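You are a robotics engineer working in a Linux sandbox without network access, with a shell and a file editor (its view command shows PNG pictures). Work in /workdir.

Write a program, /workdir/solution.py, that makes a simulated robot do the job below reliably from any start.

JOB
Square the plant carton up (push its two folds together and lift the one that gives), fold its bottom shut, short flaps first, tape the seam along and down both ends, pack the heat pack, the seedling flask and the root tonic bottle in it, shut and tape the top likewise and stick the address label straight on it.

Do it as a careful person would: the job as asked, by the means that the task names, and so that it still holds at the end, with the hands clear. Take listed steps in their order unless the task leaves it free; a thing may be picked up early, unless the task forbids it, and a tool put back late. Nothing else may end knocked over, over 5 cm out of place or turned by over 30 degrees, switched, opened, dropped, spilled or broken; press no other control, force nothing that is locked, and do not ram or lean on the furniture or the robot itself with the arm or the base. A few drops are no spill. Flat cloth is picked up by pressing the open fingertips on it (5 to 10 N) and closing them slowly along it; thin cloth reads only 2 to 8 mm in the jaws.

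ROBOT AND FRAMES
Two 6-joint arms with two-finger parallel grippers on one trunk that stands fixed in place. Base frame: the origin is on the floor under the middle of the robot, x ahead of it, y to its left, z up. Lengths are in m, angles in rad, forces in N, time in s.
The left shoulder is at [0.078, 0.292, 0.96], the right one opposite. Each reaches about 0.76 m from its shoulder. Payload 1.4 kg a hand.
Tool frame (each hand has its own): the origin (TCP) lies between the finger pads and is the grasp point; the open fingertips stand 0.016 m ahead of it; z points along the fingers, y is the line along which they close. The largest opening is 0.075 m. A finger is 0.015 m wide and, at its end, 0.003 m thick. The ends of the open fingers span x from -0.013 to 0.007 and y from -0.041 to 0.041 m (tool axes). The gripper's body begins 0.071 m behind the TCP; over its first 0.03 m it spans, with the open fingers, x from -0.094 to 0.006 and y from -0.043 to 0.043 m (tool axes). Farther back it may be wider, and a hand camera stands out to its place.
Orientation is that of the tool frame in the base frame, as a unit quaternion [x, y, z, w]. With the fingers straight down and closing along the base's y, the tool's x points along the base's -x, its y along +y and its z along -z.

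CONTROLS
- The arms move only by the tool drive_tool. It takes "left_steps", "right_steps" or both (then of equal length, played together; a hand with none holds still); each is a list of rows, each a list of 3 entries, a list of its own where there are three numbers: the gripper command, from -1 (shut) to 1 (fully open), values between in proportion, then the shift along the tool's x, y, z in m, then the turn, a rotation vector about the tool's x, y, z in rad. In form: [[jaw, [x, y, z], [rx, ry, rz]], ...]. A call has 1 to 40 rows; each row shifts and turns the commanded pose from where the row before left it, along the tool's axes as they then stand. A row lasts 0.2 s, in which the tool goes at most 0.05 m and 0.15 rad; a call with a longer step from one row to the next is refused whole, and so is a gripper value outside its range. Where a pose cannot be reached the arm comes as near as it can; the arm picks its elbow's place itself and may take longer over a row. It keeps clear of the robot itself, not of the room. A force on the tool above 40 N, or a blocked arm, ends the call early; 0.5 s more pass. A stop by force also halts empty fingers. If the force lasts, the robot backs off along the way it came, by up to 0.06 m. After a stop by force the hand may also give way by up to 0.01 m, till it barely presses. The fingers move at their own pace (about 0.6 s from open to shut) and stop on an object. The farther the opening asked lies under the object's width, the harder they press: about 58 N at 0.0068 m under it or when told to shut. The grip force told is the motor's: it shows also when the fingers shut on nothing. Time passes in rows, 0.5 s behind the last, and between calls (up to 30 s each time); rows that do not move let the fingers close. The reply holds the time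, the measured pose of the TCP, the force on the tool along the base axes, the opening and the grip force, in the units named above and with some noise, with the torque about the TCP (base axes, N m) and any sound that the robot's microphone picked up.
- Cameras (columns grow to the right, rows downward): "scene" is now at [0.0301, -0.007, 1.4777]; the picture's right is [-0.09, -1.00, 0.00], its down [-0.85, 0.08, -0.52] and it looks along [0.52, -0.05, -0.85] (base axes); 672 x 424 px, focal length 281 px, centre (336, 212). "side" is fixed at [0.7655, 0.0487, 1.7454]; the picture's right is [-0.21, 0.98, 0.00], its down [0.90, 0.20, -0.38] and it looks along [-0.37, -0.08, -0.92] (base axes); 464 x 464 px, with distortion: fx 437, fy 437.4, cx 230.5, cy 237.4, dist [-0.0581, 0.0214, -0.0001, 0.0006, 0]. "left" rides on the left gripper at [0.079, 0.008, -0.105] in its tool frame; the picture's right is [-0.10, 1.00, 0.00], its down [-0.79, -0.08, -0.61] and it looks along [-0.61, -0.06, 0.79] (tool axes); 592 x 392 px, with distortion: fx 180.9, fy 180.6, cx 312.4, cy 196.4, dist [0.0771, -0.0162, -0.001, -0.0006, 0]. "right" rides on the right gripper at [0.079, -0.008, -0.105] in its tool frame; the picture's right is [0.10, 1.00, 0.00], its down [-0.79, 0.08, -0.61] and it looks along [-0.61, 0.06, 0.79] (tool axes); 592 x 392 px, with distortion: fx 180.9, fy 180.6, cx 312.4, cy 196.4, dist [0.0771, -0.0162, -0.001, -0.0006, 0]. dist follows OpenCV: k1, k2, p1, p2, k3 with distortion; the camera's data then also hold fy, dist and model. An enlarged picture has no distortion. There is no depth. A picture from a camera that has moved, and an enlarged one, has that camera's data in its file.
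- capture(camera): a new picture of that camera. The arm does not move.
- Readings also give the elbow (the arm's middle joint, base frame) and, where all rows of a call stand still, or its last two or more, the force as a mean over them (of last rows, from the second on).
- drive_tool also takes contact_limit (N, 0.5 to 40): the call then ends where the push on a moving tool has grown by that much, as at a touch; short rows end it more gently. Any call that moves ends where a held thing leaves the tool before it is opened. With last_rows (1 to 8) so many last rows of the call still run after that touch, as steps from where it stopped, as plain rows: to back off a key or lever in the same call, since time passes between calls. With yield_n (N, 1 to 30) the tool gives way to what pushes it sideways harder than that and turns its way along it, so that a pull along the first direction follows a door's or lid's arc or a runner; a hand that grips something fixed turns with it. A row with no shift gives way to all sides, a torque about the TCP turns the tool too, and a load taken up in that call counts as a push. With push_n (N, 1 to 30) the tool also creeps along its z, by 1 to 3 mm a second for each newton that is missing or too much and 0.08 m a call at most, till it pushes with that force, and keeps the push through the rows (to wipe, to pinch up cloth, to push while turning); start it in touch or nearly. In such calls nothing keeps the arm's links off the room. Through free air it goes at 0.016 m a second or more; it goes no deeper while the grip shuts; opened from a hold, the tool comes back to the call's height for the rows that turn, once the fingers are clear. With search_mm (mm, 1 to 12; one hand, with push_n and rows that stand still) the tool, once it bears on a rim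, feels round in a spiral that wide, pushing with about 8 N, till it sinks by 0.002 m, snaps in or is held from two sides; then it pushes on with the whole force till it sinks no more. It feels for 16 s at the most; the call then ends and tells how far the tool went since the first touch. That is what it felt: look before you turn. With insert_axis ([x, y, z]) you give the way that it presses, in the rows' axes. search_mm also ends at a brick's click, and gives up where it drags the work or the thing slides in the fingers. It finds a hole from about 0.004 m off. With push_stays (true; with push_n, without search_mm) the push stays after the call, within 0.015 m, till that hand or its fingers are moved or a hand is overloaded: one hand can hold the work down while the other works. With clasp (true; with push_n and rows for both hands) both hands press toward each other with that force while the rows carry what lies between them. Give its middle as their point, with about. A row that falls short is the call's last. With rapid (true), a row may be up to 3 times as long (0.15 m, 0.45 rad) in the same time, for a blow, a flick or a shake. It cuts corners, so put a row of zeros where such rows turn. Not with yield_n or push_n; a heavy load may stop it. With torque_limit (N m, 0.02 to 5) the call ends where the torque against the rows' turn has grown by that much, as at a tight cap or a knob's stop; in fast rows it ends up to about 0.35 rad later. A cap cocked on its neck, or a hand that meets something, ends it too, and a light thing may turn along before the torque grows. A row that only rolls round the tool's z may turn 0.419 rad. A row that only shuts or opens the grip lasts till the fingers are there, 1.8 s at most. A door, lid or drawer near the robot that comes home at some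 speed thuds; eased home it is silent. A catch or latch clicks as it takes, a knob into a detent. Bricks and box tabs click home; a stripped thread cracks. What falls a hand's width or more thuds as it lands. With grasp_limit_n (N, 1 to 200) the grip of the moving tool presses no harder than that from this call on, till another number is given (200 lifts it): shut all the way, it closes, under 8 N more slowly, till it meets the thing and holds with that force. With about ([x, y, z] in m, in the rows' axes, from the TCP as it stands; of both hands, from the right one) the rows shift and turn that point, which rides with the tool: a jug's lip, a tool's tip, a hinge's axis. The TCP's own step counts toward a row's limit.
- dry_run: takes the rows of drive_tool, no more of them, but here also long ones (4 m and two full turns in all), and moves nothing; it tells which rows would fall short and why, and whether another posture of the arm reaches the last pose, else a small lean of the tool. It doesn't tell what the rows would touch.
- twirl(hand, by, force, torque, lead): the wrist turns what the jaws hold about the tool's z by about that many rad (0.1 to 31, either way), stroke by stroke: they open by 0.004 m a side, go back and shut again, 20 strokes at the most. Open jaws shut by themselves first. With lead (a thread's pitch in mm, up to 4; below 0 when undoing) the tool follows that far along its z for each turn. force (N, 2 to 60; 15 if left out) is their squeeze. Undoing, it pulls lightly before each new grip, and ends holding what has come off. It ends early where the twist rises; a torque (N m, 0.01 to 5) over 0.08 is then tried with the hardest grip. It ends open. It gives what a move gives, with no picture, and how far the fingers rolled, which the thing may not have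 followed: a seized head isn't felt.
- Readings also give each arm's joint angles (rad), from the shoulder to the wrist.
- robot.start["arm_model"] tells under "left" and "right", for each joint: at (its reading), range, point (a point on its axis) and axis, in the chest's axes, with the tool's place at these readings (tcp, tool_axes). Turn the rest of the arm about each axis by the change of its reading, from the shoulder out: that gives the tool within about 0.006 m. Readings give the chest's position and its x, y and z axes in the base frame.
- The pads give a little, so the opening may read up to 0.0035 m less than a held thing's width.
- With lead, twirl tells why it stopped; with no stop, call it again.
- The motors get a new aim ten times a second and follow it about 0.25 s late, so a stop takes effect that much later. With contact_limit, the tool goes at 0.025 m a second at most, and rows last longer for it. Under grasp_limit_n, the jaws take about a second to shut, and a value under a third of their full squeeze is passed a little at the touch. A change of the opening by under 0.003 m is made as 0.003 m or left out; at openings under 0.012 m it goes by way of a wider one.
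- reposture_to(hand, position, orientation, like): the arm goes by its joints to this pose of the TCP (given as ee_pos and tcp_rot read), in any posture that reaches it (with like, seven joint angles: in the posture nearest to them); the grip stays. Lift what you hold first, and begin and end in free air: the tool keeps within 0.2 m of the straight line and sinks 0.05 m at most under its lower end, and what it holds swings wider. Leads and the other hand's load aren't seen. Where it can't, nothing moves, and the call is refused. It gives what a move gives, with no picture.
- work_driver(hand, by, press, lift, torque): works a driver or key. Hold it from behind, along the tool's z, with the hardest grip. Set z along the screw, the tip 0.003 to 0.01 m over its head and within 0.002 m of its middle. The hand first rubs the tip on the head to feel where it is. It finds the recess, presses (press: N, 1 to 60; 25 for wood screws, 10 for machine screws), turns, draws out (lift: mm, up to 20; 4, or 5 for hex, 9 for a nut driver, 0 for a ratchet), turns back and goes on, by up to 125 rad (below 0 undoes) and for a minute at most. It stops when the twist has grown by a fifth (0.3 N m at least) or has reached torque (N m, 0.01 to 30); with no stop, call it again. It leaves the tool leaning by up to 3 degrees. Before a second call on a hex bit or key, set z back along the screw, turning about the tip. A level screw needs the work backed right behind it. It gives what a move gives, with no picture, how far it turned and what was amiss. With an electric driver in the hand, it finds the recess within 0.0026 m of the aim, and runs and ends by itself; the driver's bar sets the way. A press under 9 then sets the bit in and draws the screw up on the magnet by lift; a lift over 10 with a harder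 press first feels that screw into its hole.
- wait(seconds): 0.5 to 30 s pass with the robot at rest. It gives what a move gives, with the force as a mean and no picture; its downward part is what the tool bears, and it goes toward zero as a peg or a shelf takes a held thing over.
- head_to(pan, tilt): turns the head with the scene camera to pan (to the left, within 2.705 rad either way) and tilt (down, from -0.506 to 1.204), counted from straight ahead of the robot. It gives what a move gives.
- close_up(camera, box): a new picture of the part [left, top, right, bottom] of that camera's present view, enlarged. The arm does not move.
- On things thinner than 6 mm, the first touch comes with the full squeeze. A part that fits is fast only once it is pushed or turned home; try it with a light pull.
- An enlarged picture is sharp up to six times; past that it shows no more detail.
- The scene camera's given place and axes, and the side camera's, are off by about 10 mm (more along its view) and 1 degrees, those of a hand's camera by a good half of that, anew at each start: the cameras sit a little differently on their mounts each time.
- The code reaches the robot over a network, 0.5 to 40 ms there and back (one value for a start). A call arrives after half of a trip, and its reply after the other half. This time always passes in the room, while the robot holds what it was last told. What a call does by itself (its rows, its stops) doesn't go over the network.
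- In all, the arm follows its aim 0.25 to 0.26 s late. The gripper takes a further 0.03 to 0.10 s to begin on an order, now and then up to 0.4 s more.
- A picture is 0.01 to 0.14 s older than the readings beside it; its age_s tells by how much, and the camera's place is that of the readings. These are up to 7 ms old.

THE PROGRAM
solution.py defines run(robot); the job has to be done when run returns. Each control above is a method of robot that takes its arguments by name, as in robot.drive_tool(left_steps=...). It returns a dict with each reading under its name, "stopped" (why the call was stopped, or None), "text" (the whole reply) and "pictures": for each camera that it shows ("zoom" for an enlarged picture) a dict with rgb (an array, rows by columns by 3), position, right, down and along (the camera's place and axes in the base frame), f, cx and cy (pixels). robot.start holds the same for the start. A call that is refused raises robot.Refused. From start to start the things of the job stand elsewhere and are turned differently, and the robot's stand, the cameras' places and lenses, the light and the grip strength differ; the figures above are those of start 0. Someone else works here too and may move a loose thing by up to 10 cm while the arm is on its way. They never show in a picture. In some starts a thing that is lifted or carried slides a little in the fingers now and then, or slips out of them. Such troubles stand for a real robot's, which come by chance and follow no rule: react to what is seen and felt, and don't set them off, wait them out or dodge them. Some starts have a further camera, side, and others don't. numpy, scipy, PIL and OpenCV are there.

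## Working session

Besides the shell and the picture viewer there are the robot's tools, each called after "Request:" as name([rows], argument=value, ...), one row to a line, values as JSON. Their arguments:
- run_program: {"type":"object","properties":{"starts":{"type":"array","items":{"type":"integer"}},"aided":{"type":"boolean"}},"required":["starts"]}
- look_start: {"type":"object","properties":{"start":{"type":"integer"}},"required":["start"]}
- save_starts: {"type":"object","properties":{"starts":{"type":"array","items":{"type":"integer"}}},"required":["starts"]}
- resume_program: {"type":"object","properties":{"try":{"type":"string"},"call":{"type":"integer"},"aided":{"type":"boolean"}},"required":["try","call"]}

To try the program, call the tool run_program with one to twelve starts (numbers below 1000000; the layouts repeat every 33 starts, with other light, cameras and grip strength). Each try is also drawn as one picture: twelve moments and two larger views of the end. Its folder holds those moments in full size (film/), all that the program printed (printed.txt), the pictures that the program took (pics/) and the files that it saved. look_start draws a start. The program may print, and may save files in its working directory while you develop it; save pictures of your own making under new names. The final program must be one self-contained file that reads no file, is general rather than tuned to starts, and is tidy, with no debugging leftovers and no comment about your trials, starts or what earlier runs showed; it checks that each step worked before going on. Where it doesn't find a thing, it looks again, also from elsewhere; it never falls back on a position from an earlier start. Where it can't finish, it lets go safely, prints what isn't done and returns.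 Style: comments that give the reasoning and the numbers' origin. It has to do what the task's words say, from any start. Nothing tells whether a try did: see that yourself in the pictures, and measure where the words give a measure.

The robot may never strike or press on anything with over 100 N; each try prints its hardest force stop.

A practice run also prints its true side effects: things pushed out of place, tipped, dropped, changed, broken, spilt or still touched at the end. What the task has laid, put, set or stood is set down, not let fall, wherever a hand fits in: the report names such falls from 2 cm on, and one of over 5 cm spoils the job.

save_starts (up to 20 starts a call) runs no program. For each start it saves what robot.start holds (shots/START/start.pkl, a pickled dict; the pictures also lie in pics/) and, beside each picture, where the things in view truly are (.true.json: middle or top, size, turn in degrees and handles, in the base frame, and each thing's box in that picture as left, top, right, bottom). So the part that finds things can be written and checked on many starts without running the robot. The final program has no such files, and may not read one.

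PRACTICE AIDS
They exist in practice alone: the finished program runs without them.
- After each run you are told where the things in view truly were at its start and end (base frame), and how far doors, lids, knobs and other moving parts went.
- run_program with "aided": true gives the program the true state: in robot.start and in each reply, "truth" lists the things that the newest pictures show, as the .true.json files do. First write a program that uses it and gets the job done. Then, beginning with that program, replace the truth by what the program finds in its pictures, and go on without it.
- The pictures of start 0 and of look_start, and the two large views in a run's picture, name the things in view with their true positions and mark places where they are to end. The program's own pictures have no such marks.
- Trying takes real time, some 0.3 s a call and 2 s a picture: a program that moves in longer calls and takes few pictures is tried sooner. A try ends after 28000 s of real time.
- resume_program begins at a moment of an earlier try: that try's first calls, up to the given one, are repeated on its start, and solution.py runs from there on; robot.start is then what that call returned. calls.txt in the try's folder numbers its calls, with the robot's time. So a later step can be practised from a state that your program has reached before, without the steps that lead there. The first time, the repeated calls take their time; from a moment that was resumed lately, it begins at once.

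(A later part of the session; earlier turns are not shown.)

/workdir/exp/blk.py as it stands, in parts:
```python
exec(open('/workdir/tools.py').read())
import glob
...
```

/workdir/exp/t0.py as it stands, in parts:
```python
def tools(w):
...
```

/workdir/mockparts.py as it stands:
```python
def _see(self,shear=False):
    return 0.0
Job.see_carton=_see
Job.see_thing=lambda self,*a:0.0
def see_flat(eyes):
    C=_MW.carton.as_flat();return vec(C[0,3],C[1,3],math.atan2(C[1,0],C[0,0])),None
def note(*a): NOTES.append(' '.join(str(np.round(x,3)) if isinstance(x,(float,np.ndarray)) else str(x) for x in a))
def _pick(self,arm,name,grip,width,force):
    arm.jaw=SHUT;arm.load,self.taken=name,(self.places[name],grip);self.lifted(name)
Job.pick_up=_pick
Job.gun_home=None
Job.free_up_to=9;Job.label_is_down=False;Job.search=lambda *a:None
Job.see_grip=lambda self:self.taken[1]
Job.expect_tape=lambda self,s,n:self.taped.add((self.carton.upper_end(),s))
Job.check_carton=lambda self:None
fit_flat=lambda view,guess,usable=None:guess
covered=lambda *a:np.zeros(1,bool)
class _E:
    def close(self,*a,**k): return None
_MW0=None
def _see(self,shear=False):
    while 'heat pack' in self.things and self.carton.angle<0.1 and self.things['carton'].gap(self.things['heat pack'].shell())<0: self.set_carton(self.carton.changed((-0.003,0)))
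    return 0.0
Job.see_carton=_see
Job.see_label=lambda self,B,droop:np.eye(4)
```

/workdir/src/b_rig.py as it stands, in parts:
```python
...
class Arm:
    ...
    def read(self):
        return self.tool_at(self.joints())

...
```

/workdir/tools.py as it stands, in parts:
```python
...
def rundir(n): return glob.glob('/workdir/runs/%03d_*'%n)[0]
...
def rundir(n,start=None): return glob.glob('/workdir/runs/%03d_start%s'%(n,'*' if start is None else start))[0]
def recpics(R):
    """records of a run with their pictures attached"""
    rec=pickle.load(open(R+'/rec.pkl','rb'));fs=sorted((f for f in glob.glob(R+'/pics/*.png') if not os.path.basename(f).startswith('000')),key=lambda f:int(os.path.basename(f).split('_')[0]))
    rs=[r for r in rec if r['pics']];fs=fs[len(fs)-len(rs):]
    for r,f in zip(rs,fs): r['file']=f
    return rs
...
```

```bash
cd /workdir && cat src/g_job.py src/g_look.py
```

```text
# ---------------------------------------------------------- moving about safely

class Room:
    """What stands where, and ways for the arms that keep off it."""

    def __init__(self, rig):
        self.rig = rig
        self.things, self.places = {}, {}       # the shapes to keep off, and the loose things' own frames
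        self.held = {hand: np.zeros((0, 4)) for hand in HANDS}      # balls in the tool frame for what a hand carries

    def other(self, arm):
        return self.rig.right if arm is self.rig.left else self.rig.left

    def balls(self, arm, T=None, opening=None):
        T = arm.aim if T is None else T
        opening = max(arm.opening(), (arm.jaw + 1) / 2 * MAX_OPENING) if opening is None else opening
        return np.vstack([placed_balls(T, self.held[arm.hand]), body_balls(arm.hand, T, opening)])

    def beside(self, arm):
        """The other arm, both where it is and where it is told to be: the robot's own check goes by the latter."""
        other = self.other(arm)
        return np.vstack([self.balls(other), body_balls(other.hand, other.told, other.opening())])

    def hiding(self):
        return np.vstack([self.balls(arm, arm.read()) for arm in self.rig.arms])

    def gaps(self, arm, T, skip=(), opening=None, beside=None):
        """The room (m) that the arm has at T: to its joints' ends, the robot's body, the other arm and each thing."""
        balls = self.balls(arm, T, opening)
        gaps = [arm.margin(T) / 8, own_gap(balls) - 0.015]
        if "arm" not in skip:
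            gaps.append(balls_gap(balls, self.beside(arm) if beside is None else beside))
        if "table" not in skip:
            gaps.append((balls[:, 2] - balls[:, 3]).min() - TABLE)
        return vec(*gaps, *(t.gap(balls) for name, t in self.things.items() if name not in skip))

    def gap(self, *args):
        return self.gaps(*args).min()

    def travel(self, arm, T, skip=()):
        """Swing to T, by way of other poses if the direct way comes nearer to anything than its two ends do."""
        if arm.margin(T) < -0.02:
            raise Mishap("the %s arm cannot reach where it has to go" % arm.hand)
        start, beside, rng = arm.aim, self.beside(arm), np.random.default_rng(0)
        ends = np.minimum(self.gaps(arm, start, skip), self.gaps(arm, T, skip))
        need = np.minimum(ends - 0.003, np.r_[0.01, 0.015, 0.045, [0.03] * (len(ends) - 3)])
        lifts = [vec(*d) for d in ((0, 0, 0.06), (0, 0, 0.12), (-0.04, 0, 0.2), (-0.04, 0.08 * SIDE[arm.hand], 0.06))]
        routes = [[]] + [[shifted(P, d)] for d in lifts for P in (T, start)]
        routes += [[shifted(start, a), shifted(T, b)] for a in lifts for b in lifts]
        routes += [[shifted(start, d), PARK[arm.hand], shifted(T, d)] for d in lifts]
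        a, b = arm.solve(start)[0], arm.solve(T)[0]
        routes += [[arm.tool_at(q + rng.normal(0, 0.35, 6) - vec(0, 0.2, 0, 0, 0, 0)) for q in middles]
                   for middles in [[(a + b) / 2]] * 40 + [[a, b]] * 80]
        best, way = -1.0, None
        for ways in routes:
            if any(arm.margin(P) < 0.05 for P in ways):
                continue
            path, spare = sum((arm.arc(B, A) for A, B in zip([start] + ways, ways + [T])), []), 0.0
            for P in path:
                spare = min(spare, (self.gaps(arm, P, skip, None, beside) - need).min())
                if spare <= best:
                    break
            if spare > best:
                best, way = spare, path
            if best == 0:
                break
        if best < -0.015:
            raise Mishap("the %s arm finds no free way" % arm.hand)
        self.rig.play({arm: way})

    def park(self, *arms):
        for arm in arms or self.rig.arms:
            if apart(arm.aim, PARK[arm.hand])[0] > 0.02:
                self.travel(arm, PARK[arm.hand])
            arm.confirm_told()

    def carton_room(self, states):
        """The least room between the carton, in these states, and the other things."""
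        points = np.vstack([t.shell() for name, t in self.things.items() if name != "carton"] + [vec(9, 0, 0, 0)])
        return min(carton.hull().gap(points) for carton in states)

    def room_on(self, arm, way, cartons, opening, floor, pinched=None):
        """The least room along a way on which the fingertips, and nothing else, touch the carton.

        Near the tips the room is counted in proportion, as an angle. Gives up once it is under floor.
        """
        room = min(arm.margin(T) for T in way) / 8
        depth = (TIP - hand_balls(opening)[:, 2]) / 0.07
        for T, carton in zip(way, cartons):
            if room < floor:
                break
            balls = self.balls(arm, T, opening)[len(self.held[arm.hand]):]
            gaps = carton.gaps(balls)
            if pinched is not None:
                gaps[:FINGER_BALLS] = carton.gaps(balls[:FINGER_BALLS], pinched)
            gaps[:len(depth)] = np.where(depth > 0.2, gaps[:len(depth)] / np.clip(depth, 0.2, 1), 1)
            room = min(room, gaps.min(), self.gap(arm, T, ("arm", "carton"), opening))
        return room

    def best_ways(self, options, cartons, openings, enough=0.02, pinched=None):
        """Of each arm's ways (a pose for each of these states of the carton) the one, or the pair, with most room.

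        The options come in the order of preference. Returns the index for each arm, and the room.
        """
        ranked = []
        for arm, ways in options.items():
            rooms, opening = [], openings[arm]
            for way in ways:
                rooms.append(min(enough, self.room_on(arm, way, cartons, opening, max(rooms, default=-1) - 0.012, pinched)))
                if rooms.count(enough) == 12:
                    break
            ranked.append([(i, rooms[i], [self.balls(arm, T, opening) for T in ways[i]])
                           for i in sorted(range(len(rooms)), key=lambda i: -rooms[i])[:12]])
        if len(ranked) == 1:
            return ranked[0][0][:2]
        best = (None, None, -1.0)
        for i, room_i, balls_i in ranked[0]:
            for k, room_k, balls_k in ranked[1]:
                if min(room_i, room_k) > best[2]:
                    room = min(room_i, room_k, min(map(balls_gap, balls_i, balls_k)) - 0.015)
                    best = max(best, (i, k, room), key=lambda b: b[2])
        return best


# ------------------------------------------------------- keeping track of things

FOUND = {**dict.fromkeys(PARTS, SEEN), "flask": 0.8, "label": 0.8}      # at a new place: the white leaflet passes for these by 0.7
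STRAY = 0.12            # a loose thing may have been moved by 0.1 m


class Looking(Room):
    """Where the loose things are. They are looked for again before each step, and from the hand before each grip."""

    def put(self, name, T):
        self.places[name], self.things[name] = T, shape_of(name, T)
        if name == "label":
            self.things["feeder"] = Thing(T @ FEEDER.T, FEEDER.half)

    def lifted(self, name):
        del self.places[name], self.things[name]

    def close_in(self, arm, name, T):
        """The last stretch to the grip at T: after one more look, and without leaning on anything."""
        arm.settle(0.002)
        seen, share = self.look_near(name, self.places[name], arm.hand)
        note("last look", name, share, apart(seen, self.places[name])[0])
        if share > FOUND[name] and apart(seen, self.places[name])[0] > 0.015:
            self.put(name, seen)
            raise Mishap("the %s has been moved" % name)
        arm.move(T, step=0.012)
        note("close in", arm.read()[:3, 3] - T[:3, 3])
        if (T - arm.read())[:3, 3] @ T[:3, 2] > 0.009:
            raise Mishap("the fingers have met something on their way to the %s" % name)
        arm.settle()

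    def pick_up(self, arm, name, grip, width, force):
        """Shut the jaws, which stand round the thing with this grip, and see that they meet its width."""
        opening = arm.grip(SHUT, force)
        note("pick", name, opening, width)
        if not -0.006 < opening - width < 0.005:
            raise Mishap("the jaws missed the %s" % name)
        arm.load, self.taken = name, (arm.aim @ inv(grip), grip)
        self.lifted(name)

    def has_lost(self, arm):
        """Either the robot has just told so, or the jaws show it by shutting."""
        return "held thing" in (self.rig.reply["stopped"] or "") or self.rig.call("wait", seconds=1)[arm.hand + "_opening"] < 0.006

    def laid(self, arm, T):
        """What the hand held now lies at T, or under it. An item in the carton is packed, and needs no more watching."""
        name, arm.load, arm.weight, self.held[arm.hand] = arm.load, None, 0.0, np.zeros((0, 4))
        if name == "gun" or not self.is_over_carton(T):
            self.put(name, flat_pose(*T[:2, 3], yaw_of(T)) @ STANCE[name])

    def is_over_carton(self, T):
        return self.things["carton"].gap(np.array([(*T[:2, 3], TABLE + 0.05, 0)])) < 0

    def find_lost(self, name, T):
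        """What slipped from the jaws over the carton may yet have bounced off it."""
        if name not in self.places:
            found, share = self.look_near(name, flat_pose(*T[:2, 3], 0) @ STANCE[name])
            if share > 0.75 and not self.is_over_carton(found):
                self.put(name, found)

    def set_table(self, edge, bench):
        """The leaflet's foot stands 0.42 m behind the table's edge, and it leans back by 36 degrees.

        The bench's own work lies from 0.165 m behind that edge and 0.08 m to the left of the table on.
        """
        self.table_edge, self.bench_edge = edge, bench
        self.things["shirts"] = Thing(pose((edge + 0.365, bench + 0.33, TABLE + 0.02)), (0.2, 0.25, 0.02))
        self.things["leaflet"] = Thing(pose((edge + 0.415, bench - 0.46, TABLE), rot(EY, rad(36))) @ pose((0.002, 0, 0.165)),
                                       (0.002, 0.26, 0.165))

    def look_near(self, name, T, camera="scene"):
        """The thing's likeliest place near T, and the share of its outline that shows there."""
        if camera == "scene":
            view = self.eyes.close(np.vstack([corners(pose(T[:3, 3]), (STRAY, STRAY)), shape_of(name, T).points()]))
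        else:
            view = self.eyes.look(camera)
        return find_thing(view, name, np.repeat(T[:2, 3], 2) + STRAY * vec(-1, 1, -1, 1))

    def see_thing(self, name, camera="scene"):
        """Look for it near where it was. Returns how far it has moved, or None if it is not to be seen."""
        old = self.places[name]
        T, share = self.look_near(name, old, camera)
        moved = apart(old, T)[0]
        note("see", name, camera, T[:2, 3], math.degrees(yaw_of(T)), "share %.2f moved %.4f" % (share, moved))
        if share < (SEEN if moved < 0.02 else FOUND[name]):
            return None
        if name == "heat pack" and T[:3, 0] @ old[:3, 0] < 0:
            T = T @ pose(R=rot(UP, math.pi))
        self.put(name, T)
        return moved

    def search(self, name):
        """Look for it all over the table: from the head, with a closer look at each find, and failing that from each hand."""
        x0, x1, finds = self.table_edge - 0.15 * (name == "gun"), self.table_edge + 0.44, []
        for y in (-0.25, 0.1, 0.45):
            view = self.eyes.close(corners(flat_pose((x0 + x1) / 2, y, 0), ((x1 - x0) / 2 + 0.03, 0.26), 0.0, 0.08), margin=0)
            T, share = find_thing(view, name, (x0, x1, y - 0.21, y + 0.21))
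            finds.append(self.look_near(name, T) if share > 0.45 else (T, share))
        for arm, y in ((self.rig.left, 0.35), (self.rig.left, 0.1), (self.rig.right, -0.2)):
            if max(share for _, share in finds) > FOUND[name] + 0.07:
                break
            self.travel(arm, pose((0.48, y, 1.08), pointing(0, rad(55), math.pi)))
            finds.append(find_thing(self.eyes.look(arm.hand), name, (x0, x1, y - 0.25, y + 0.25)))
            self.park(arm)
        T, share = max(finds, key=lambda find: find[1])
        note("search", name, T[:2, 3], [round(float(share), 2) for _, share in finds])
        if share < FOUND[name]:
            raise Mishap("the %s is not to be seen" % name)
        self.put(name, T)

    def survey(self):
        """A thing that does not show now is hidden, and is taken to be where it was last seen.

        The head sees the bench too much from the side; what lies there is left to the hand's camera.
        """
        for name, T in list(self.places.items()):
            if T[1, 3] < self.bench_edge:
                self.see_thing(name)

    def see_from_afar(self, name, arm):
        """For a thing that does not show from near, as in the hand's own shadow."""
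        if name != "gun" and self.see_thing(name) is not None:
            return
        self.travel(arm, lean_in(arm, shifted(arm.aim, 0.1 * UP)))
        if self.see_thing(name, arm.hand) is None:
            self.park(arm)
            if self.see_thing(name) is None:
                self.search(name)

    def reach_for(self, name, arm, plan):
        """Bring the hand near the thing and look from there. plan() gives the pose to look from and the pose to grip in.

        Returns the latter, corrected by what was seen.
        """
        for _ in range(5):
            near, T = plan()
            before = self.places[name]
            self.travel(arm, near)
            arm.settle(0.003, 2)
            if self.see_thing(name, arm.hand) is None:
                self.see_from_afar(name, arm)
            if self.things[name].is_round and not (has_fallen(before) or has_fallen(self.places[name])):
                self.put(name, pose(self.places[name][:3, 3], before[:3, :3]))
            d, a = apart(before, self.places[name])
            if d < 0.012 and a < rad(8):
                if apart(arm.aim, near)[0] > 0.01:
                    self.travel(arm, near)
                return self.places[name] @ inv(before) @ T
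            if d > 0.03 or has_fallen(before) != has_fallen(self.places[name]):
                raise Mishap("the %s has been moved" % name)
        raise Mishap("the %s is not to be seen from the hand" % name)
```

```bash
cd /workdir && grep -n "carton False\|carton True\|MISHAP\|   T " runs/128_start207/log.txt | sed -n 1,60p | cut -c1-150 | tail -28; ./mont 2 1000 runs/128_start207/s_3[46]*_*.png runs/128_start216/s_80*mishap.png runs/128_start216/s_82*mishap.png; ./rc 128 216 796 828 left | cut -c1-200
```

```text
189:[334] carton False [0.4862 0.0156 0.871 ] 76.81841761165245 [68495] fill 0.983 off 0.0087
190:[343] carton False [0.4875 0.0187 0.871 ] 76.81841761165245 [61039] fill 0.955 off 0.0164
195:   T  [0.412, 0.008, 0.871] -86.0 90 {}
217:[350] carton False [0.4881 0.0194 0.871 ] 76.81841761165245 [52077] fill 0.954 off 0.0006
221:   T  [0.409, 0.003, 0.871] -90.0 90 {'Kb': 72.6, 'Kt': 1.9, 'bw': 91.7, 'Fb': -0.1, 'Ft': 0.3, 'Lb': 90.3, 'Lt': 0.0, 'lw': 88.3, 'Rb': 89.3, 'rw
223:[363] carton False [ 0.485  -0.0038  0.871 ] 76.81841761165245 [60323] fill 0.946 off 0.0283
228:   T  [0.41, 0.003, 0.871] -90.0 90 {}
259:[368] MISHAP the right arm cannot reach where it has to go
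260:   T  [0.41, 0.003, 0.871] -90.0 90 {}
262:[370] carton False [ 0.485  -0.0038  0.871 ] 76.81841761165245 [63817] fill 0.947 off 0.0000
294:[374] MISHAP the right arm cannot reach where it has to go
295:   T  [0.41, 0.003, 0.871] -90.0 90 {}
297:[376] carton False [ 0.485  -0.0038  0.871 ] 76.81841761165245 [63737] fill 0.947 off 0.0000
329:[380] MISHAP the right arm cannot reach where it has to go
330:   T  [0.41, 0.003, 0.871] -90.0 90 {}
332:[382] carton False [ 0.485  -0.0038  0.871 ] 76.81841761165245 [63823] fill 0.947 off 0.0000
364:[386] MISHAP the right arm cannot reach where it has to go
365:   T  [0.41, 0.003, 0.871] -90.0 90 {}
367:[388] carton False [ 0.485  -0.0038  0.871 ] 76.81841761165245 [63629] fill 0.946 off 0.0000
399:[392] MISHAP the right arm cannot reach where it has to go
400:   T  [0.41, 0.003, 0.871] -90.0 90 {}
402:[394] carton False [ 0.485  -0.0038  0.871 ] 76.81841761165245 [63687] fill 0.947 off 0.0000
434:[398] MISHAP the right arm cannot reach where it has to go
435:   T  [0.41, 0.003, 0.871] -90.0 90 {}
437:[400] carton False [ 0.485  -0.0038  0.871 ] 76.81841761165245 [63838] fill 0.947 off 0.0000
469:[404] MISHAP the right arm cannot reach where it has to go
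470:   T  [0.41, 0.003, 0.871] -90.0 90 {}
472:   T  [0.41, 0.003, 0.871] -90.0 90 {}
796 drive_ - aim [0.186 0.672 0.885] told [0.187 0.701 0.91 ] read [0.176 0.694 0.89 ] q [-1.39  0.52  1.53  1.    1.57  1.35] F [ 1.  1. -6.] op 0.022 
797 drive_ - aim [0.186 0.672 0.885] told [0.187 0.701 0.91 ] read [0.176 0.694 0.89 ] q [-1.39  0.52  1.53  1.    1.57  1.35] F [ 0.  1. -5.] op 0.022 
798 drive_ 40 aim [ 0.267 -0.084  1.066] told [0.187 0.701 0.91 ] read [0.331 0.193 1.256] q [ 0.68 -0.76  2.07  0.15  2.17  0.22] F [4. 2. 1.] op 0.022 
799 drive_ 24 aim [ 0.267 -0.084  1.066] told [0.324 0.198 1.294] read [ 0.266 -0.075  1.048] q [ 1.17 -0.2   2.48 -0.65  1.78 -0.16] F [ 3. -1. -2.] op 0.022 stopped in row 24 (left hand): the arm w
800 drive_ 13 aim [ 0.23 -0.04  1.14] told [ 0.266 -0.075  1.048] read [ 0.211 -0.033  1.186] q [ 1.32 -0.56  2.22 -0.14  1.92 -0.18] F [ 1. -1. -8.] op 0.022 
801 drive_ - aim [ 0.23 -0.04  1.14] told [ 0.222 -0.035  1.205] read [ 0.211 -0.033  1.186] q [ 1.32 -0.56  2.22 -0.14  1.92 -0.18] F [ 3. -1. -6.] op 0.022 
802 drive_ - aim [ 0.23 -0.04  1.14] told [ 0.222 -0.035  1.205] read [ 0.211 -0.033  1.187] q [ 1.32 -0.56  2.22 -0.14  1.92 -0.18] F [ 1. -1. -7.] op 0.022 
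803 close_ - aim [ 0.23 -0.04  1.14] told [ 0.222 -0.035  1.205] read [ 0.211 -0.033  1.187] q [ 1.32 -0.56  2.22 -0.14  1.92 -0.18] F [ 1. -1. -7.] op 0.022 
804 wait - aim [ 0.219 -0.036  1.159] told [ 0.222 -0.035  1.205] read [ 0.211 -0.033  1.187] q [ 1.32 -0.56  2.22 -0.14  1.92 -0.18] F [ 0. -0. -7.] op 0.022 
805 drive_ 1 aim [ 0.219 -0.036  1.159] told [ 0.222 -0.035  1.205] read [ 0.197 -0.028  1.21 ] q [ 1.37 -0.6   2.25 -0.22  1.93 -0.22] F [ 2. -3. -2.] op 0.022 
806 drive_ - aim [ 0.219 -0.036  1.159] told [ 0.21  -0.03   1.221] read [ 0.197 -0.028  1.21 ] q [ 1.36 -0.6   2.25 -0.22  1.93 -0.22] F [ 2. -2. -1.] op 0.022 
807 drive_ - aim [ 0.219 -0.036  1.159] told [ 0.21  -0.03   1.221] read [ 0.197 -0.028  1.21 ] q [ 1.36 -0.6   2.25 -0.22  1.93 -0.22] F [ 2. -2. -1.] op 0.022 
808 drive_ - aim [ 0.219 -0.036  1.159] told [ 0.21  -0.03   1.221] read [ 0.197 -0.028  1.21 ] q [ 1.37 -0.6   2.25 -0.22  1.93 -0.22] F [ 2. -2. -0.] op 0.022 
809 drive_ - aim [ 0.219 -0.036  1.159] told [ 0.21  -0.03   1.221] read [ 0.197 -0.028  1.209] q [ 1.37 -0.6   2.25 -0.22  1.93 -0.22] F [ 2. -2. -0.] op 0.022 
810 repost - aim [ 0.219 -0.036  1.159] told [ 0.21  -0.03   1.221] read [ 0.197 -0.028  1.209] q [ 1.37 -0.6   2.25 -0.22  1.93 -0.22] F [ 1. -1. -3.] op 0.022 
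811 drive_ 1 aim [ 0.219 -0.036  1.159] told [ 0.21  -0.03   1.221] read [ 0.197 -0.029  1.178] q [ 1.36 -0.6   2.26 -0.13  1.92 -0.21] F [ 1.  2. -2.] op 0.022 stopped in row 1 (left hand): the arm w
812 close_ - aim [ 0.205 -0.031  1.15 ] told [ 0.197 -0.029  1.178] read [ 0.197 -0.029  1.178] q [ 1.36 -0.6   2.26 -0.13  1.92 -0.21] F [ 1.  2. -2.] op 0.022 
813 wait - aim [ 0.205 -0.031  1.15 ] told [ 0.197 -0.029  1.178] read [ 0.197 -0.029  1.177] q [ 1.36 -0.6   2.26 -0.13  1.92 -0.21] F [ 1.  0. -2.] op 0.022 
814 drive_ 1 aim [ 0.205 -0.031  1.15 ] told [ 0.197 -0.029  1.178] read [ 0.197 -0.028  1.165] q [ 1.36 -0.59  2.28 -0.11  1.92 -0.22] F [ 1. -0. -1.] op 0.022 stopped in row 1 (left hand): the arm w
815 close_ - aim [ 0.205 -0.03   1.137] told [ 0.197 -0.028  1.165] read [ 0.197 -0.028  1.165] q [ 1.36 -0.59  2.28 -0.11  1.92 -0.22] F [ 1. -0. -1.] op 0.022 
816 wait - aim [ 0.205 -0.03   1.137] told [ 0.197 -0.028  1.165] read [ 0.197 -0.028  1.164] q [ 1.36 -0.59  2.28 -0.11  1.92 -0.22] F [ 0.  0. -2.] op 0.022 
817 drive_ 1 aim [ 0.205 -0.03   1.137] told [ 0.197 -0.028  1.165] read [ 0.197 -0.03   1.179] q [ 1.37 -0.59  2.28 -0.17  1.93 -0.23] F [ 2.  0. -8.] op 0.022 
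818 repost - aim [ 0.205 -0.03   1.137] told [ 0.198 -0.027  1.197] read [ 0.197 -0.03   1.179] q [ 1.37 -0.59  2.28 -0.17  1.93 -0.23] F [ 2. -1. -6.] op 0.022 
819 drive_ 1 aim [ 0.205 -0.03   1.137] told [ 0.198 -0.027  1.197] read [ 0.197 -0.03   1.179] q [ 1.37 -0.59  2.28 -0.17  1.93 -0.23] F [ 1. -0. -5.] op 0.022 
820 drive_ 40 aim [0.186 0.672 0.885] told [ 0.198 -0.027  1.197] read [0.427 0.534 0.972] q [-0.63  0.32  1.52  0.87  1.64  1.  ] F [-5. -4. -5.] op 0.022 
821 drive_ 11 aim [0.186 0.672 0.885] told [0.429 0.551 1.001] read [0.183 0.663 0.846] q [-1.37  0.55  1.68  0.92  1.54  1.37] F [-1. -5. -1.] op 0.022 
822 drive_ 4 aim [0.186 0.672 0.785] told [0.182 0.695 0.896] read [0.194 0.667 0.768] q [-1.36  0.68  1.82  0.58  1.5   1.39] F [-2. -3. 11.] op 0.022 
823 drive_ 1 aim [0.186 0.672 0.785] told [0.184 0.702 0.795] read [0.18  0.678 0.777] q [-1.37  0.68  1.76  0.64  1.57  1.34] F [ 0. -8. -2.] op 0.022 
824 drive_ 1 aim [0.186 0.672 0.785] told [0.163 0.729 0.827] read [0.177 0.678 0.774] q [-1.38  0.7   1.74  0.66  1.57  1.34] F [ 1. -6.  1.] op 0.022 
825 drive_ 4 aim [0.186 0.672 0.765] told [0.155 0.724 0.818] read [0.179 0.68  0.767] q [-1.38  0.71  1.74  0.63  1.55  1.33] F [-2. -4. 14.] op 0.022 
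826 drive_ 1 aim [0.186 0.672 0.765] told [0.159 0.721 0.79 ] read [0.177 0.68  0.766] q [-1.39  0.72  1.75  0.63  1.55  1.32] F [-1. -4. 17.] op 0.022 
827 drive_ 1 aim [0.186 0.672 0.765] told [0.151 0.716 0.778] read [0.175 0.673 0.767] q [-1.39  0.71  1.75  0.66  1.56  1.32] F [-2. -2.  2.] op 0.051 stopped in row 1 (left hand): the force 
828 close_ - aim [0.185 0.646 0.765] told [0.175 0.673 0.767] read [0.175 0.673 0.767] q [-1.39  0.71  1.75  0.66  1.56  1.32] F [-2. -2.  2.] op 0.051 
```

View /tmp/a.png

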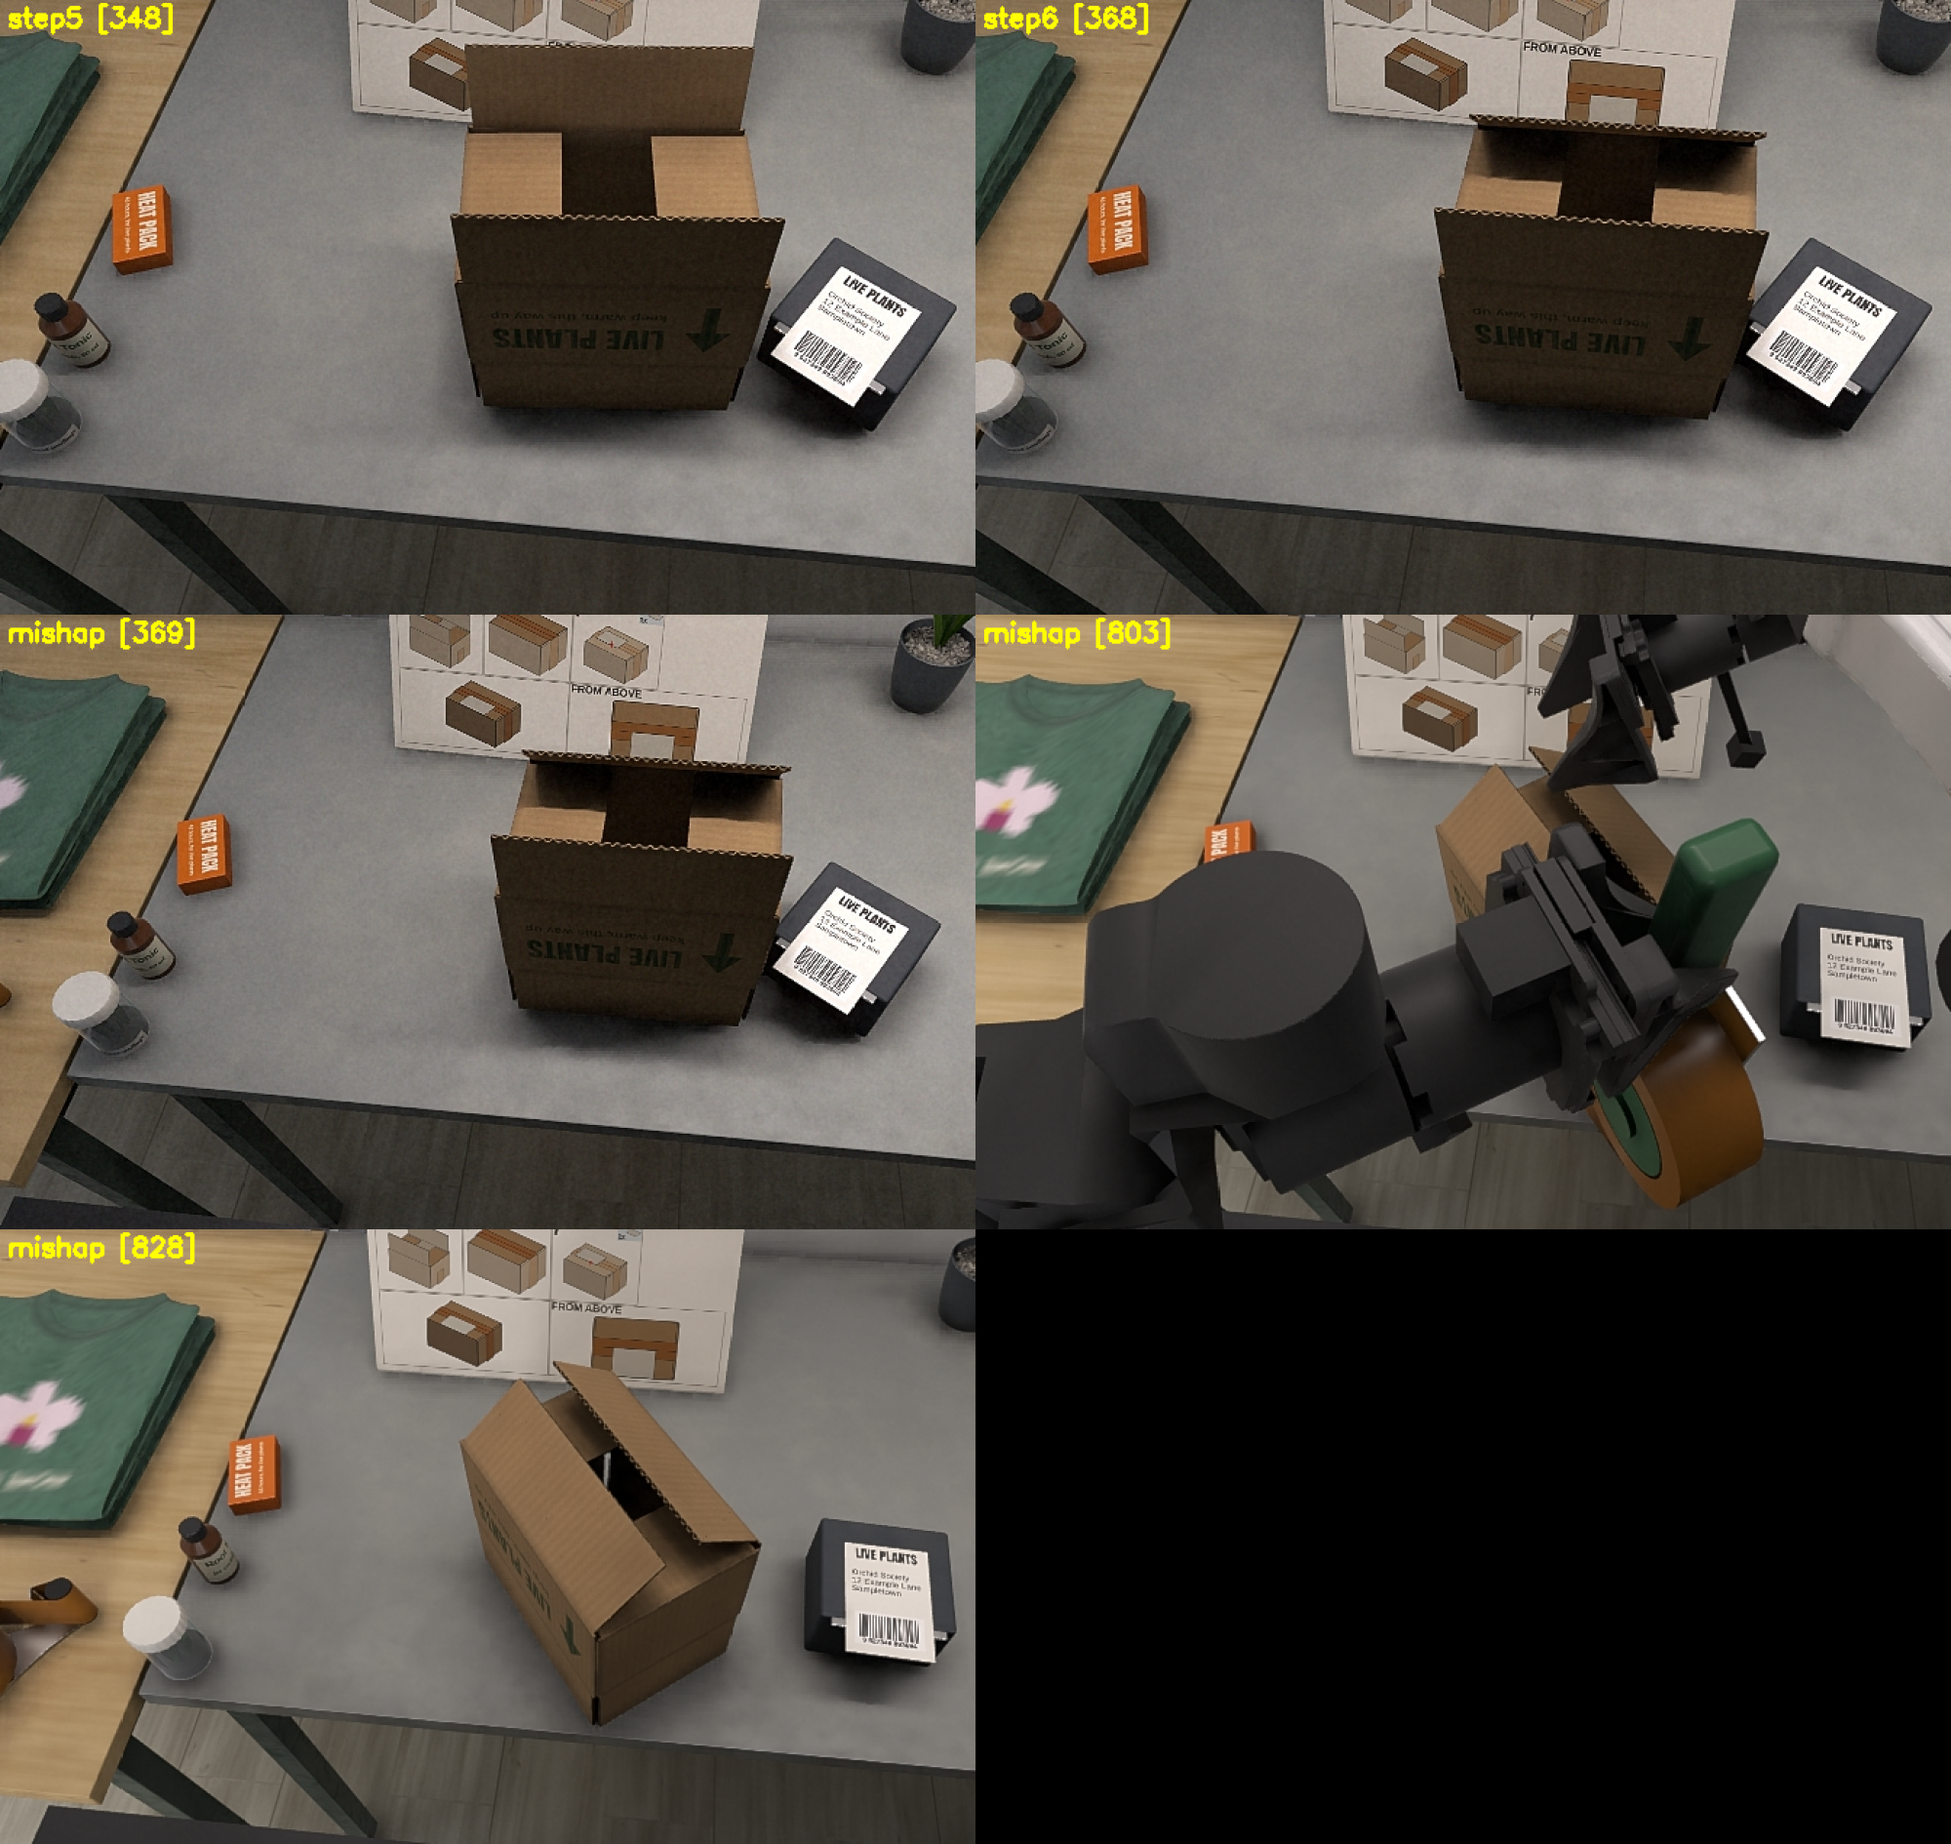

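```bash
cd /workdir && cat src/b_rig.py | sed -n 1,260p
```

```text
# ------------------------------------------------------------------- motion

HANDS = ("left", "right")
OPEN, SHUT, PINCH = 1.0, -1.0, -0.96       # the last leaves 0.0015 m, less than the card's thickness
MAX_OPENING = 0.075
TIP = 0.016                                 # the fingertips' place along the tool's z
STIFFNESS = vec(80, 80, 80, 12, 12, 12)     # N m per rad: each joint's torque over its lag, from the readings
LAG = vec(0.004, 0.011, 0.009, 0.010, 0.010, 0.008)     # rad by which friction holds each joint back
MOST_GIVE = vec(0.098, 0.31)                # m and rad: a tool that stands farther short of its command counts as blocked


class Mishap(Exception):
    """A step did not work, but may do so when it is tried again from a new look."""


def jaw_for(width):
    return float(np.clip(2 * width / MAX_OPENING - 1, -1, 1))


def line(A, B, step=0.03, turn=0.12):
    """Poses from A (left out) to B, no more than step (m) and turn (rad) apart."""
    d, a = apart(A, B)
    n = max(1, math.ceil(max(d / step, a / turn) - 1e-6))
    return [blend(A, B, (i + 1) / n) for i in range(n)]


def through(A, ways, step=0.03, turn=0.12):
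    out = []
    for B in ways:
        out += line(A, B, step, turn)
        A = B
    return out


class Arm:
    """One arm, steered by true tool poses in the base frame.

    The motors' readings differ from true poses by the joints' zero offsets and a shift of the whole arm.
    The joints are soft springs with friction, so the command is the aim plus what each joint will lag by:
    its friction, the load's weight and the push that is wanted.
    """

    def __init__(self, rig, hand):
        self.rig, self.hand = rig, hand
        self.offset, self.shift = np.zeros(6), np.zeros(3)
        self.jaw = jaw_for(self.opening())
        self.weight, self.weight_at = 0.0, np.zeros(3)
        self.push_at = vec(0, 0, TIP)       # where in the tool frame a push acts
        self.load = None                    # the name of what the jaws hold
        self.told, self.told_is_sure = self.motor_pose(), True
        self.restart()

    def restart(self):
        """Aim at where the arm is, with no push, as at the start and after a stop."""
        self.aim = self.read()
        self.lead, self.trim = np.zeros(6), np.zeros(6)
        self.push = np.zeros(3)

    def confirm_told(self):
        """In free air: give the commanded pose outright, for after a stop it is only known roughly."""
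        if not self.told_is_sure:
            self.rig.call("reposture_to", hand=self.hand, position=self.told[:3, 3].tolist(),
                          orientation=Rotation.from_matrix(self.told[:3, :3]).as_quat().tolist())
            self.told_is_sure = True

    def motor_pose(self):
        reply = self.rig.reply
        return pose(reply[self.hand + "_ee_pos"], Rotation.from_quat(reply[self.hand + "_tcp_rot"]).as_matrix())

    def joints(self):
        return ik(self.hand, self.motor_pose())[0]

    def tool_at(self, q):
        return shifted(fk(self.hand, q + self.offset), self.shift)

    def read(self):
        return self.tool_at(self.joints())

    def solve(self, T):
        """The motors' angles for a true pose, and their margin to the joints' ends."""
        q, margin = ik(self.hand, shifted(T, -self.shift), self.offset)
        return q - self.offset, margin

    def margin(self, T):
        return self.solve(T)[1]

    def set_offset(self, offset, shift):
        q = self.solve(self.aim)[0]
        self.offset, self.shift = offset, shift
        self.aim = self.tool_at(q)

    def opening(self):
        return self.rig.reply[self.hand + "_opening"]

    def force(self):
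        return np.array(self.rig.reply[self.hand + "_contact_force"])

    def is_squeezing(self):
        """Jaws that are told to stop just short of shut press only if something is between them."""
        return self.rig.reply[self.hand + "_gripper_force"] > 3

    def is_empty(self):
        return self.load is None and self.jaw != PINCH

    def command(self, T, push):
        """Take T as the next aim; returns the motor pose to ask for."""
        q = self.solve(T)[0]
        change = q - self.solve(self.aim)[0]
        self.aim = T
        self.lead = np.clip(self.lead + 10 * change, -LAG, LAG)
        self.trim = self.trim * math.exp(-np.linalg.norm(change) / 0.5)     # a trim holds near its posture only
        tool, points, axes = chain(self.hand, q + self.offset)
        moment = (np.cross(apply(tool, self.push_at) - points, push)
                  + np.cross(apply(tool, self.weight_at) - points, self.weight * UP))
        give = np.sum(axes * moment, 1) / STIFFNESS
        give += self.lead + self.trim
        q = q + give / max(1.0, *(apart(tool, fk(self.hand, q + self.offset + give)) / MOST_GIVE))
        return fk(self.hand, np.clip(q, Q_LOW + 0.005, Q_HIGH - 0.005))

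    def move(self, *ways, step=0.03, turn=0.12, push=None, **options):
        """Along straight lines; the push (N, base axes) changes evenly to the one given, or to none."""
        return self.rig.play({self: through(self.aim, ways, step, turn)}, {self: push}, **options)

    def move_by(self, d, **options):
        return self.move(shifted(self.aim, d), **options)

    def arc(self, T, start=None):
        """The path to T that is straight in the joints; unlike a straight line it never leaves their range."""
        a, b = self.solve(self.aim if start is None else start)[0], self.solve(T)[0]
        fine = [self.tool_at(a + (b - a) * s) for s in np.linspace(0, 1, 21)]
        worst = np.max([apart(A, B) for A, B in zip(fine, fine[1:])], axis=0)
        n = max(1, math.ceil(20 * max(worst[0] / 0.035, worst[1] / 0.11)))
        return [self.tool_at(a + (b - a) * (i + 1) / n) for i in range(n)]

    def swing(self, T):
        return self.rig.play({self: self.arc(T)})

    def grip(self, jaw, force=None):
        self.jaw = jaw
        options = {} if force is None else {"grasp_limit_n": force}
        self.rig.play({self: [self.aim]}, {self: self.push}, **options)
        return self.opening()

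    def settle(self, tolerance=0.001, tries=4):
        """In free air: trim each joint until the tool reads its aim. If it does not follow, it touches something."""
        before = math.inf
        for _ in range(tries):
            d, a = apart(self.read(), self.aim)
            if d < tolerance and a < 12 * tolerance or d > max(0.007, 0.8 * before):
                break
            before = d
            error = self.solve(self.aim)[0] - self.joints()
            off = np.abs(error) > tolerance * vec(1, 1, 1, 2, 2, 5)
            self.lead = np.where(off, 0.8 * LAG * np.sign(error), self.lead)
            self.trim = np.clip(self.trim + np.where(off, error, 0) * 0.9, -0.1, 0.1)
            aim = self.aim
            try:
                self.rig.play({self: [aim]}, {self: self.push})
            except Mishap as stop:      # a loaded arm that hardly moves can pass for blocked
                if "blocked" not in str(stop):
                    raise
                self.told = self.command(aim, self.push)
                self.confirm_told()
                break


class Rig:
    """The robot with its two arms and its last readings."""

    def __init__(self, robot):
        self.robot = robot
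        self.reply = robot.start
        self.left, self.right = self.arms = [Arm(self, hand) for hand in HANDS]

    def arm(self, hand):
        return self.left if hand == "left" else self.right

    def call(self, name, **args):
        reply = getattr(self.robot, name)(**args)
        if "left_ee_pos" in reply:
            self.reply = reply
        return reply

    def play(self, paths, pushes=None, **options):
        """Run each arm's poses, one a row, side by side; a push is one force to change to, or one for each row."""
        n, commands = max(len(p) for p in paths.values()), {}
        for arm, path in paths.items():
            push = (pushes or {}).get(arm)
            push = np.zeros(3) if push is None else np.asarray(push, float)
            pushed = push if push.ndim == 2 else np.linspace(arm.push, push, n + 1)[1:]
            commands[arm] = [arm.command(path[min(i, len(path) - 1)], pushed[i]) for i in range(n)]
            arm.push = pushed[-1]
        try:
            while n:
                held = {arm: [arm.told] * n for arm in self.arms}
                done = self.drive(commands, options)
                if self.reply["stopped"]:       # a harmless stop, after which both arms need their commands again
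                    commands, done = {**held, **commands}, min(done, n - 1)
                commands, n = {arm: c[done:] for arm, c in commands.items()}, n - done
        except Mishap:
            for arm in self.arms if self.reply["stopped"] else paths:
                arm.restart()
            raise

    def drive(self, commands, options):
        """Send as many of these motor poses as one call takes, and return how many are behind us.

        drive_tool's rows count from the commanded pose, which the robot does not tell, so it is tracked here.
        """
        poses, ends = {arm: [arm.told] for arm in commands}, []
        for goals in zip(*commands.values()):
            parts = max(len(line(p[-1], T, 0.048, 0.145)) for p, T in zip(poses.values(), goals))
            if ends and ends[-1] + parts > 40:
                break
            for p, T in zip(poses.values(), goals):
                p += [blend(p[-1], T, (k + 1) / parts) for k in range(parts)]
            ends.append(len(p) - 1)
        reply = self.call("drive_tool", **options, **{
            arm.hand + "_steps": [[arm.jaw, D[:3, 3].tolist(), rotvec(D[:3, :3]).tolist()] for D in map(np.matmul, map(inv, p), p[1:])]
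            for arm, p in poses.items()})
        # A stop ends the call, and so does a row that falls short.
        stop = re.match(r"stopped in row (\d+) \((left|right)", reply["stopped"] or "")
        short = {hand: (int(row), float(d), float(a)) for hand, row, d, a in re.findall(
            r"(left|right) hand out of reach.*?row (\d+).*?short by ([\d.]+) m and ([\d.]+) rad", reply["text"])}
        row = int(stop[1]) if stop else min((s[0] for s in short.values()), default=ends[-1])
        for arm, p in poses.items():
            arm.told = p[row]
            if arm.hand in short:
                d, a = apart(p[row - 1], p[row])
                back = short[arm.hand][1] / d if d > 0.2 * a else short[arm.hand][2] / max(a, 1e-6)
                arm.told = blend(p[row], p[row - 1], min(1.0, back))
            arm.told_is_sure &= not short
        for arm in self.arms if reply["stopped"] else ():       # a stop resets both commands to the measured poses
            arm.told, arm.told_is_sure = arm.motor_pose(), False
        # Fingers that merely lose touch with something count as having lost a held thing, too.
        if reply["stopped"] and not (stop and "held thing" in reply["stopped"] and self.arm(stop[2]).is_empty()):
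            raise Mishap(reply["stopped"])
        if any(d > 0.015 or a > 0.08 for _, d, a in short.values()):
            raise Mishap("an arm was held back short of its aim")
        return max(1, sum(end <= row for end in ends))

    def move_both(self, left, right, step=0.03, turn=0.12, pushes=(None, None), **options):
        goals = dict(zip(self.arms, (left, right)))
        n = max(len(line(arm.aim, T, step, turn)) for arm, T in goals.items())
        return self.play({arm: [blend(arm.aim, T, (i + 1) / n) for i in range(n)] for arm, T in goals.items()},
                         dict(zip(self.arms, pushes)), **options)

    def picture(self, camera, box=None):
        if box is None:
            return self.call("capture", camera=camera)["pictures"][camera]
        return self.call("close_up", camera=camera, box=[int(round(v)) for v in box])["pictures"]["zoom"]
```

```bash
cd /workdir && cat > /tmp/t.py <<'EOF'
exec(open('/workdir/tools.py').read())
rec=pickle.load(open(rundir(128,216)+'/rec.pkl','rb'))
for r in rec:
    if r['n'] in (799,811,814,827):
        print(r['n'],r['last']['text'][:420].replace('\n',' | '));print(r['last']['left_joint angles'],r['last']['left_elbow'],r['last']['right_ee_pos'])
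        if r['n']!=799: print(r['args'])
EOF
python3 /tmp/t.py; grep -n "carton False\|carton True\|MISHAP\|squeeze\|CKPT" runs/128_start207/log.txt | sed -n 1,22p | cut -c1-130
```

```text
17:CKPT 0 72
24:[92] carton False [0.5031 0.0676 0.7461] 2.0 [55006] fill 0.964 off 0.0025
31:CKPT 1 97
42:[120] carton False [0.5031 0.0682 0.7461] 2.0 [56033] fill 0.964 off 0.0006
55:[141] carton False [0.5031 0.0676 0.7461] 2.0 [55961] fill 0.964 off 0.0006
68:[162] carton False [0.5031 0.0682 0.7461] 2.0 [55947] fill 0.964 off 0.0006
80:[187] carton False [0.5031 0.0676 0.7461] 2.0 [56164] fill 0.965 off 0.0006
85:[192] carton False [0.5031 0.0682 0.7461] 2.0 [56213] fill 0.965 off 0.0006
92:CKPT 2 197
96:[202] carton False [0.5024 0.0675 0.7461] 2.0 [40068] fill 0.998 off 0.0019
99:[215] carton False [0.5048 0.1394 0.7461] 2.0 [48271] fill 0.958 off 0.0031
112:[261] carton False [0.5092 0.1692 0.7991] 47.812429233154525 [53828, 53823] fill 0.956 off 0.0074
133:[263] carton False [0.5098 0.1692 0.7991] 47.812429233154525 [58828] fill 0.958 off 0.0006
134:[273] carton False [0.5098 0.1273 0.7951] 43.51524576967335 [61340] fill 0.960 off 0.0080
141:[287] carton False [0.5109 0.1854 0.8185] 90.78426386796626 [44658, 44694] fill 0.957 off 0.0053
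142:[288] carton False [0.5103 0.1854 0.8185] 90.78426386796626 [54178] fill 0.960 off 0.0006
149:CKPT 3 293
173:[295] carton False [0.5103 0.1854 0.8185] 90.78426386796626 [49563] fill 0.960 off 0.0000
174:[305] carton False [0.5128 0.0703 0.8165] 76.81841761165245 [52567] fill 0.957 off 0.0339
178:[308] carton False [0.5128 0.0703 0.8165] 76.81841761165245 [55244] fill 0.961 off 0.0000
179:[317] squeeze 0.005009414191806325
180:[322] carton False [0.4881 0.0206 0.871 ] 76.81841761165245 [47003, 44377] fill 0.948 off 0.0280Traceback (most recent call last):
  File "/tmp/t.py", line 5, in <module>
    print(r['n'],r['last']['text'][:420].replace('\n',' | '));print(r['last']['left_joint angles'],r['last']['left_elbow'],r['last']['right_ee_pos'])
                 ~~~~~~~~~^^^^^^^^
KeyError: 'text'
```

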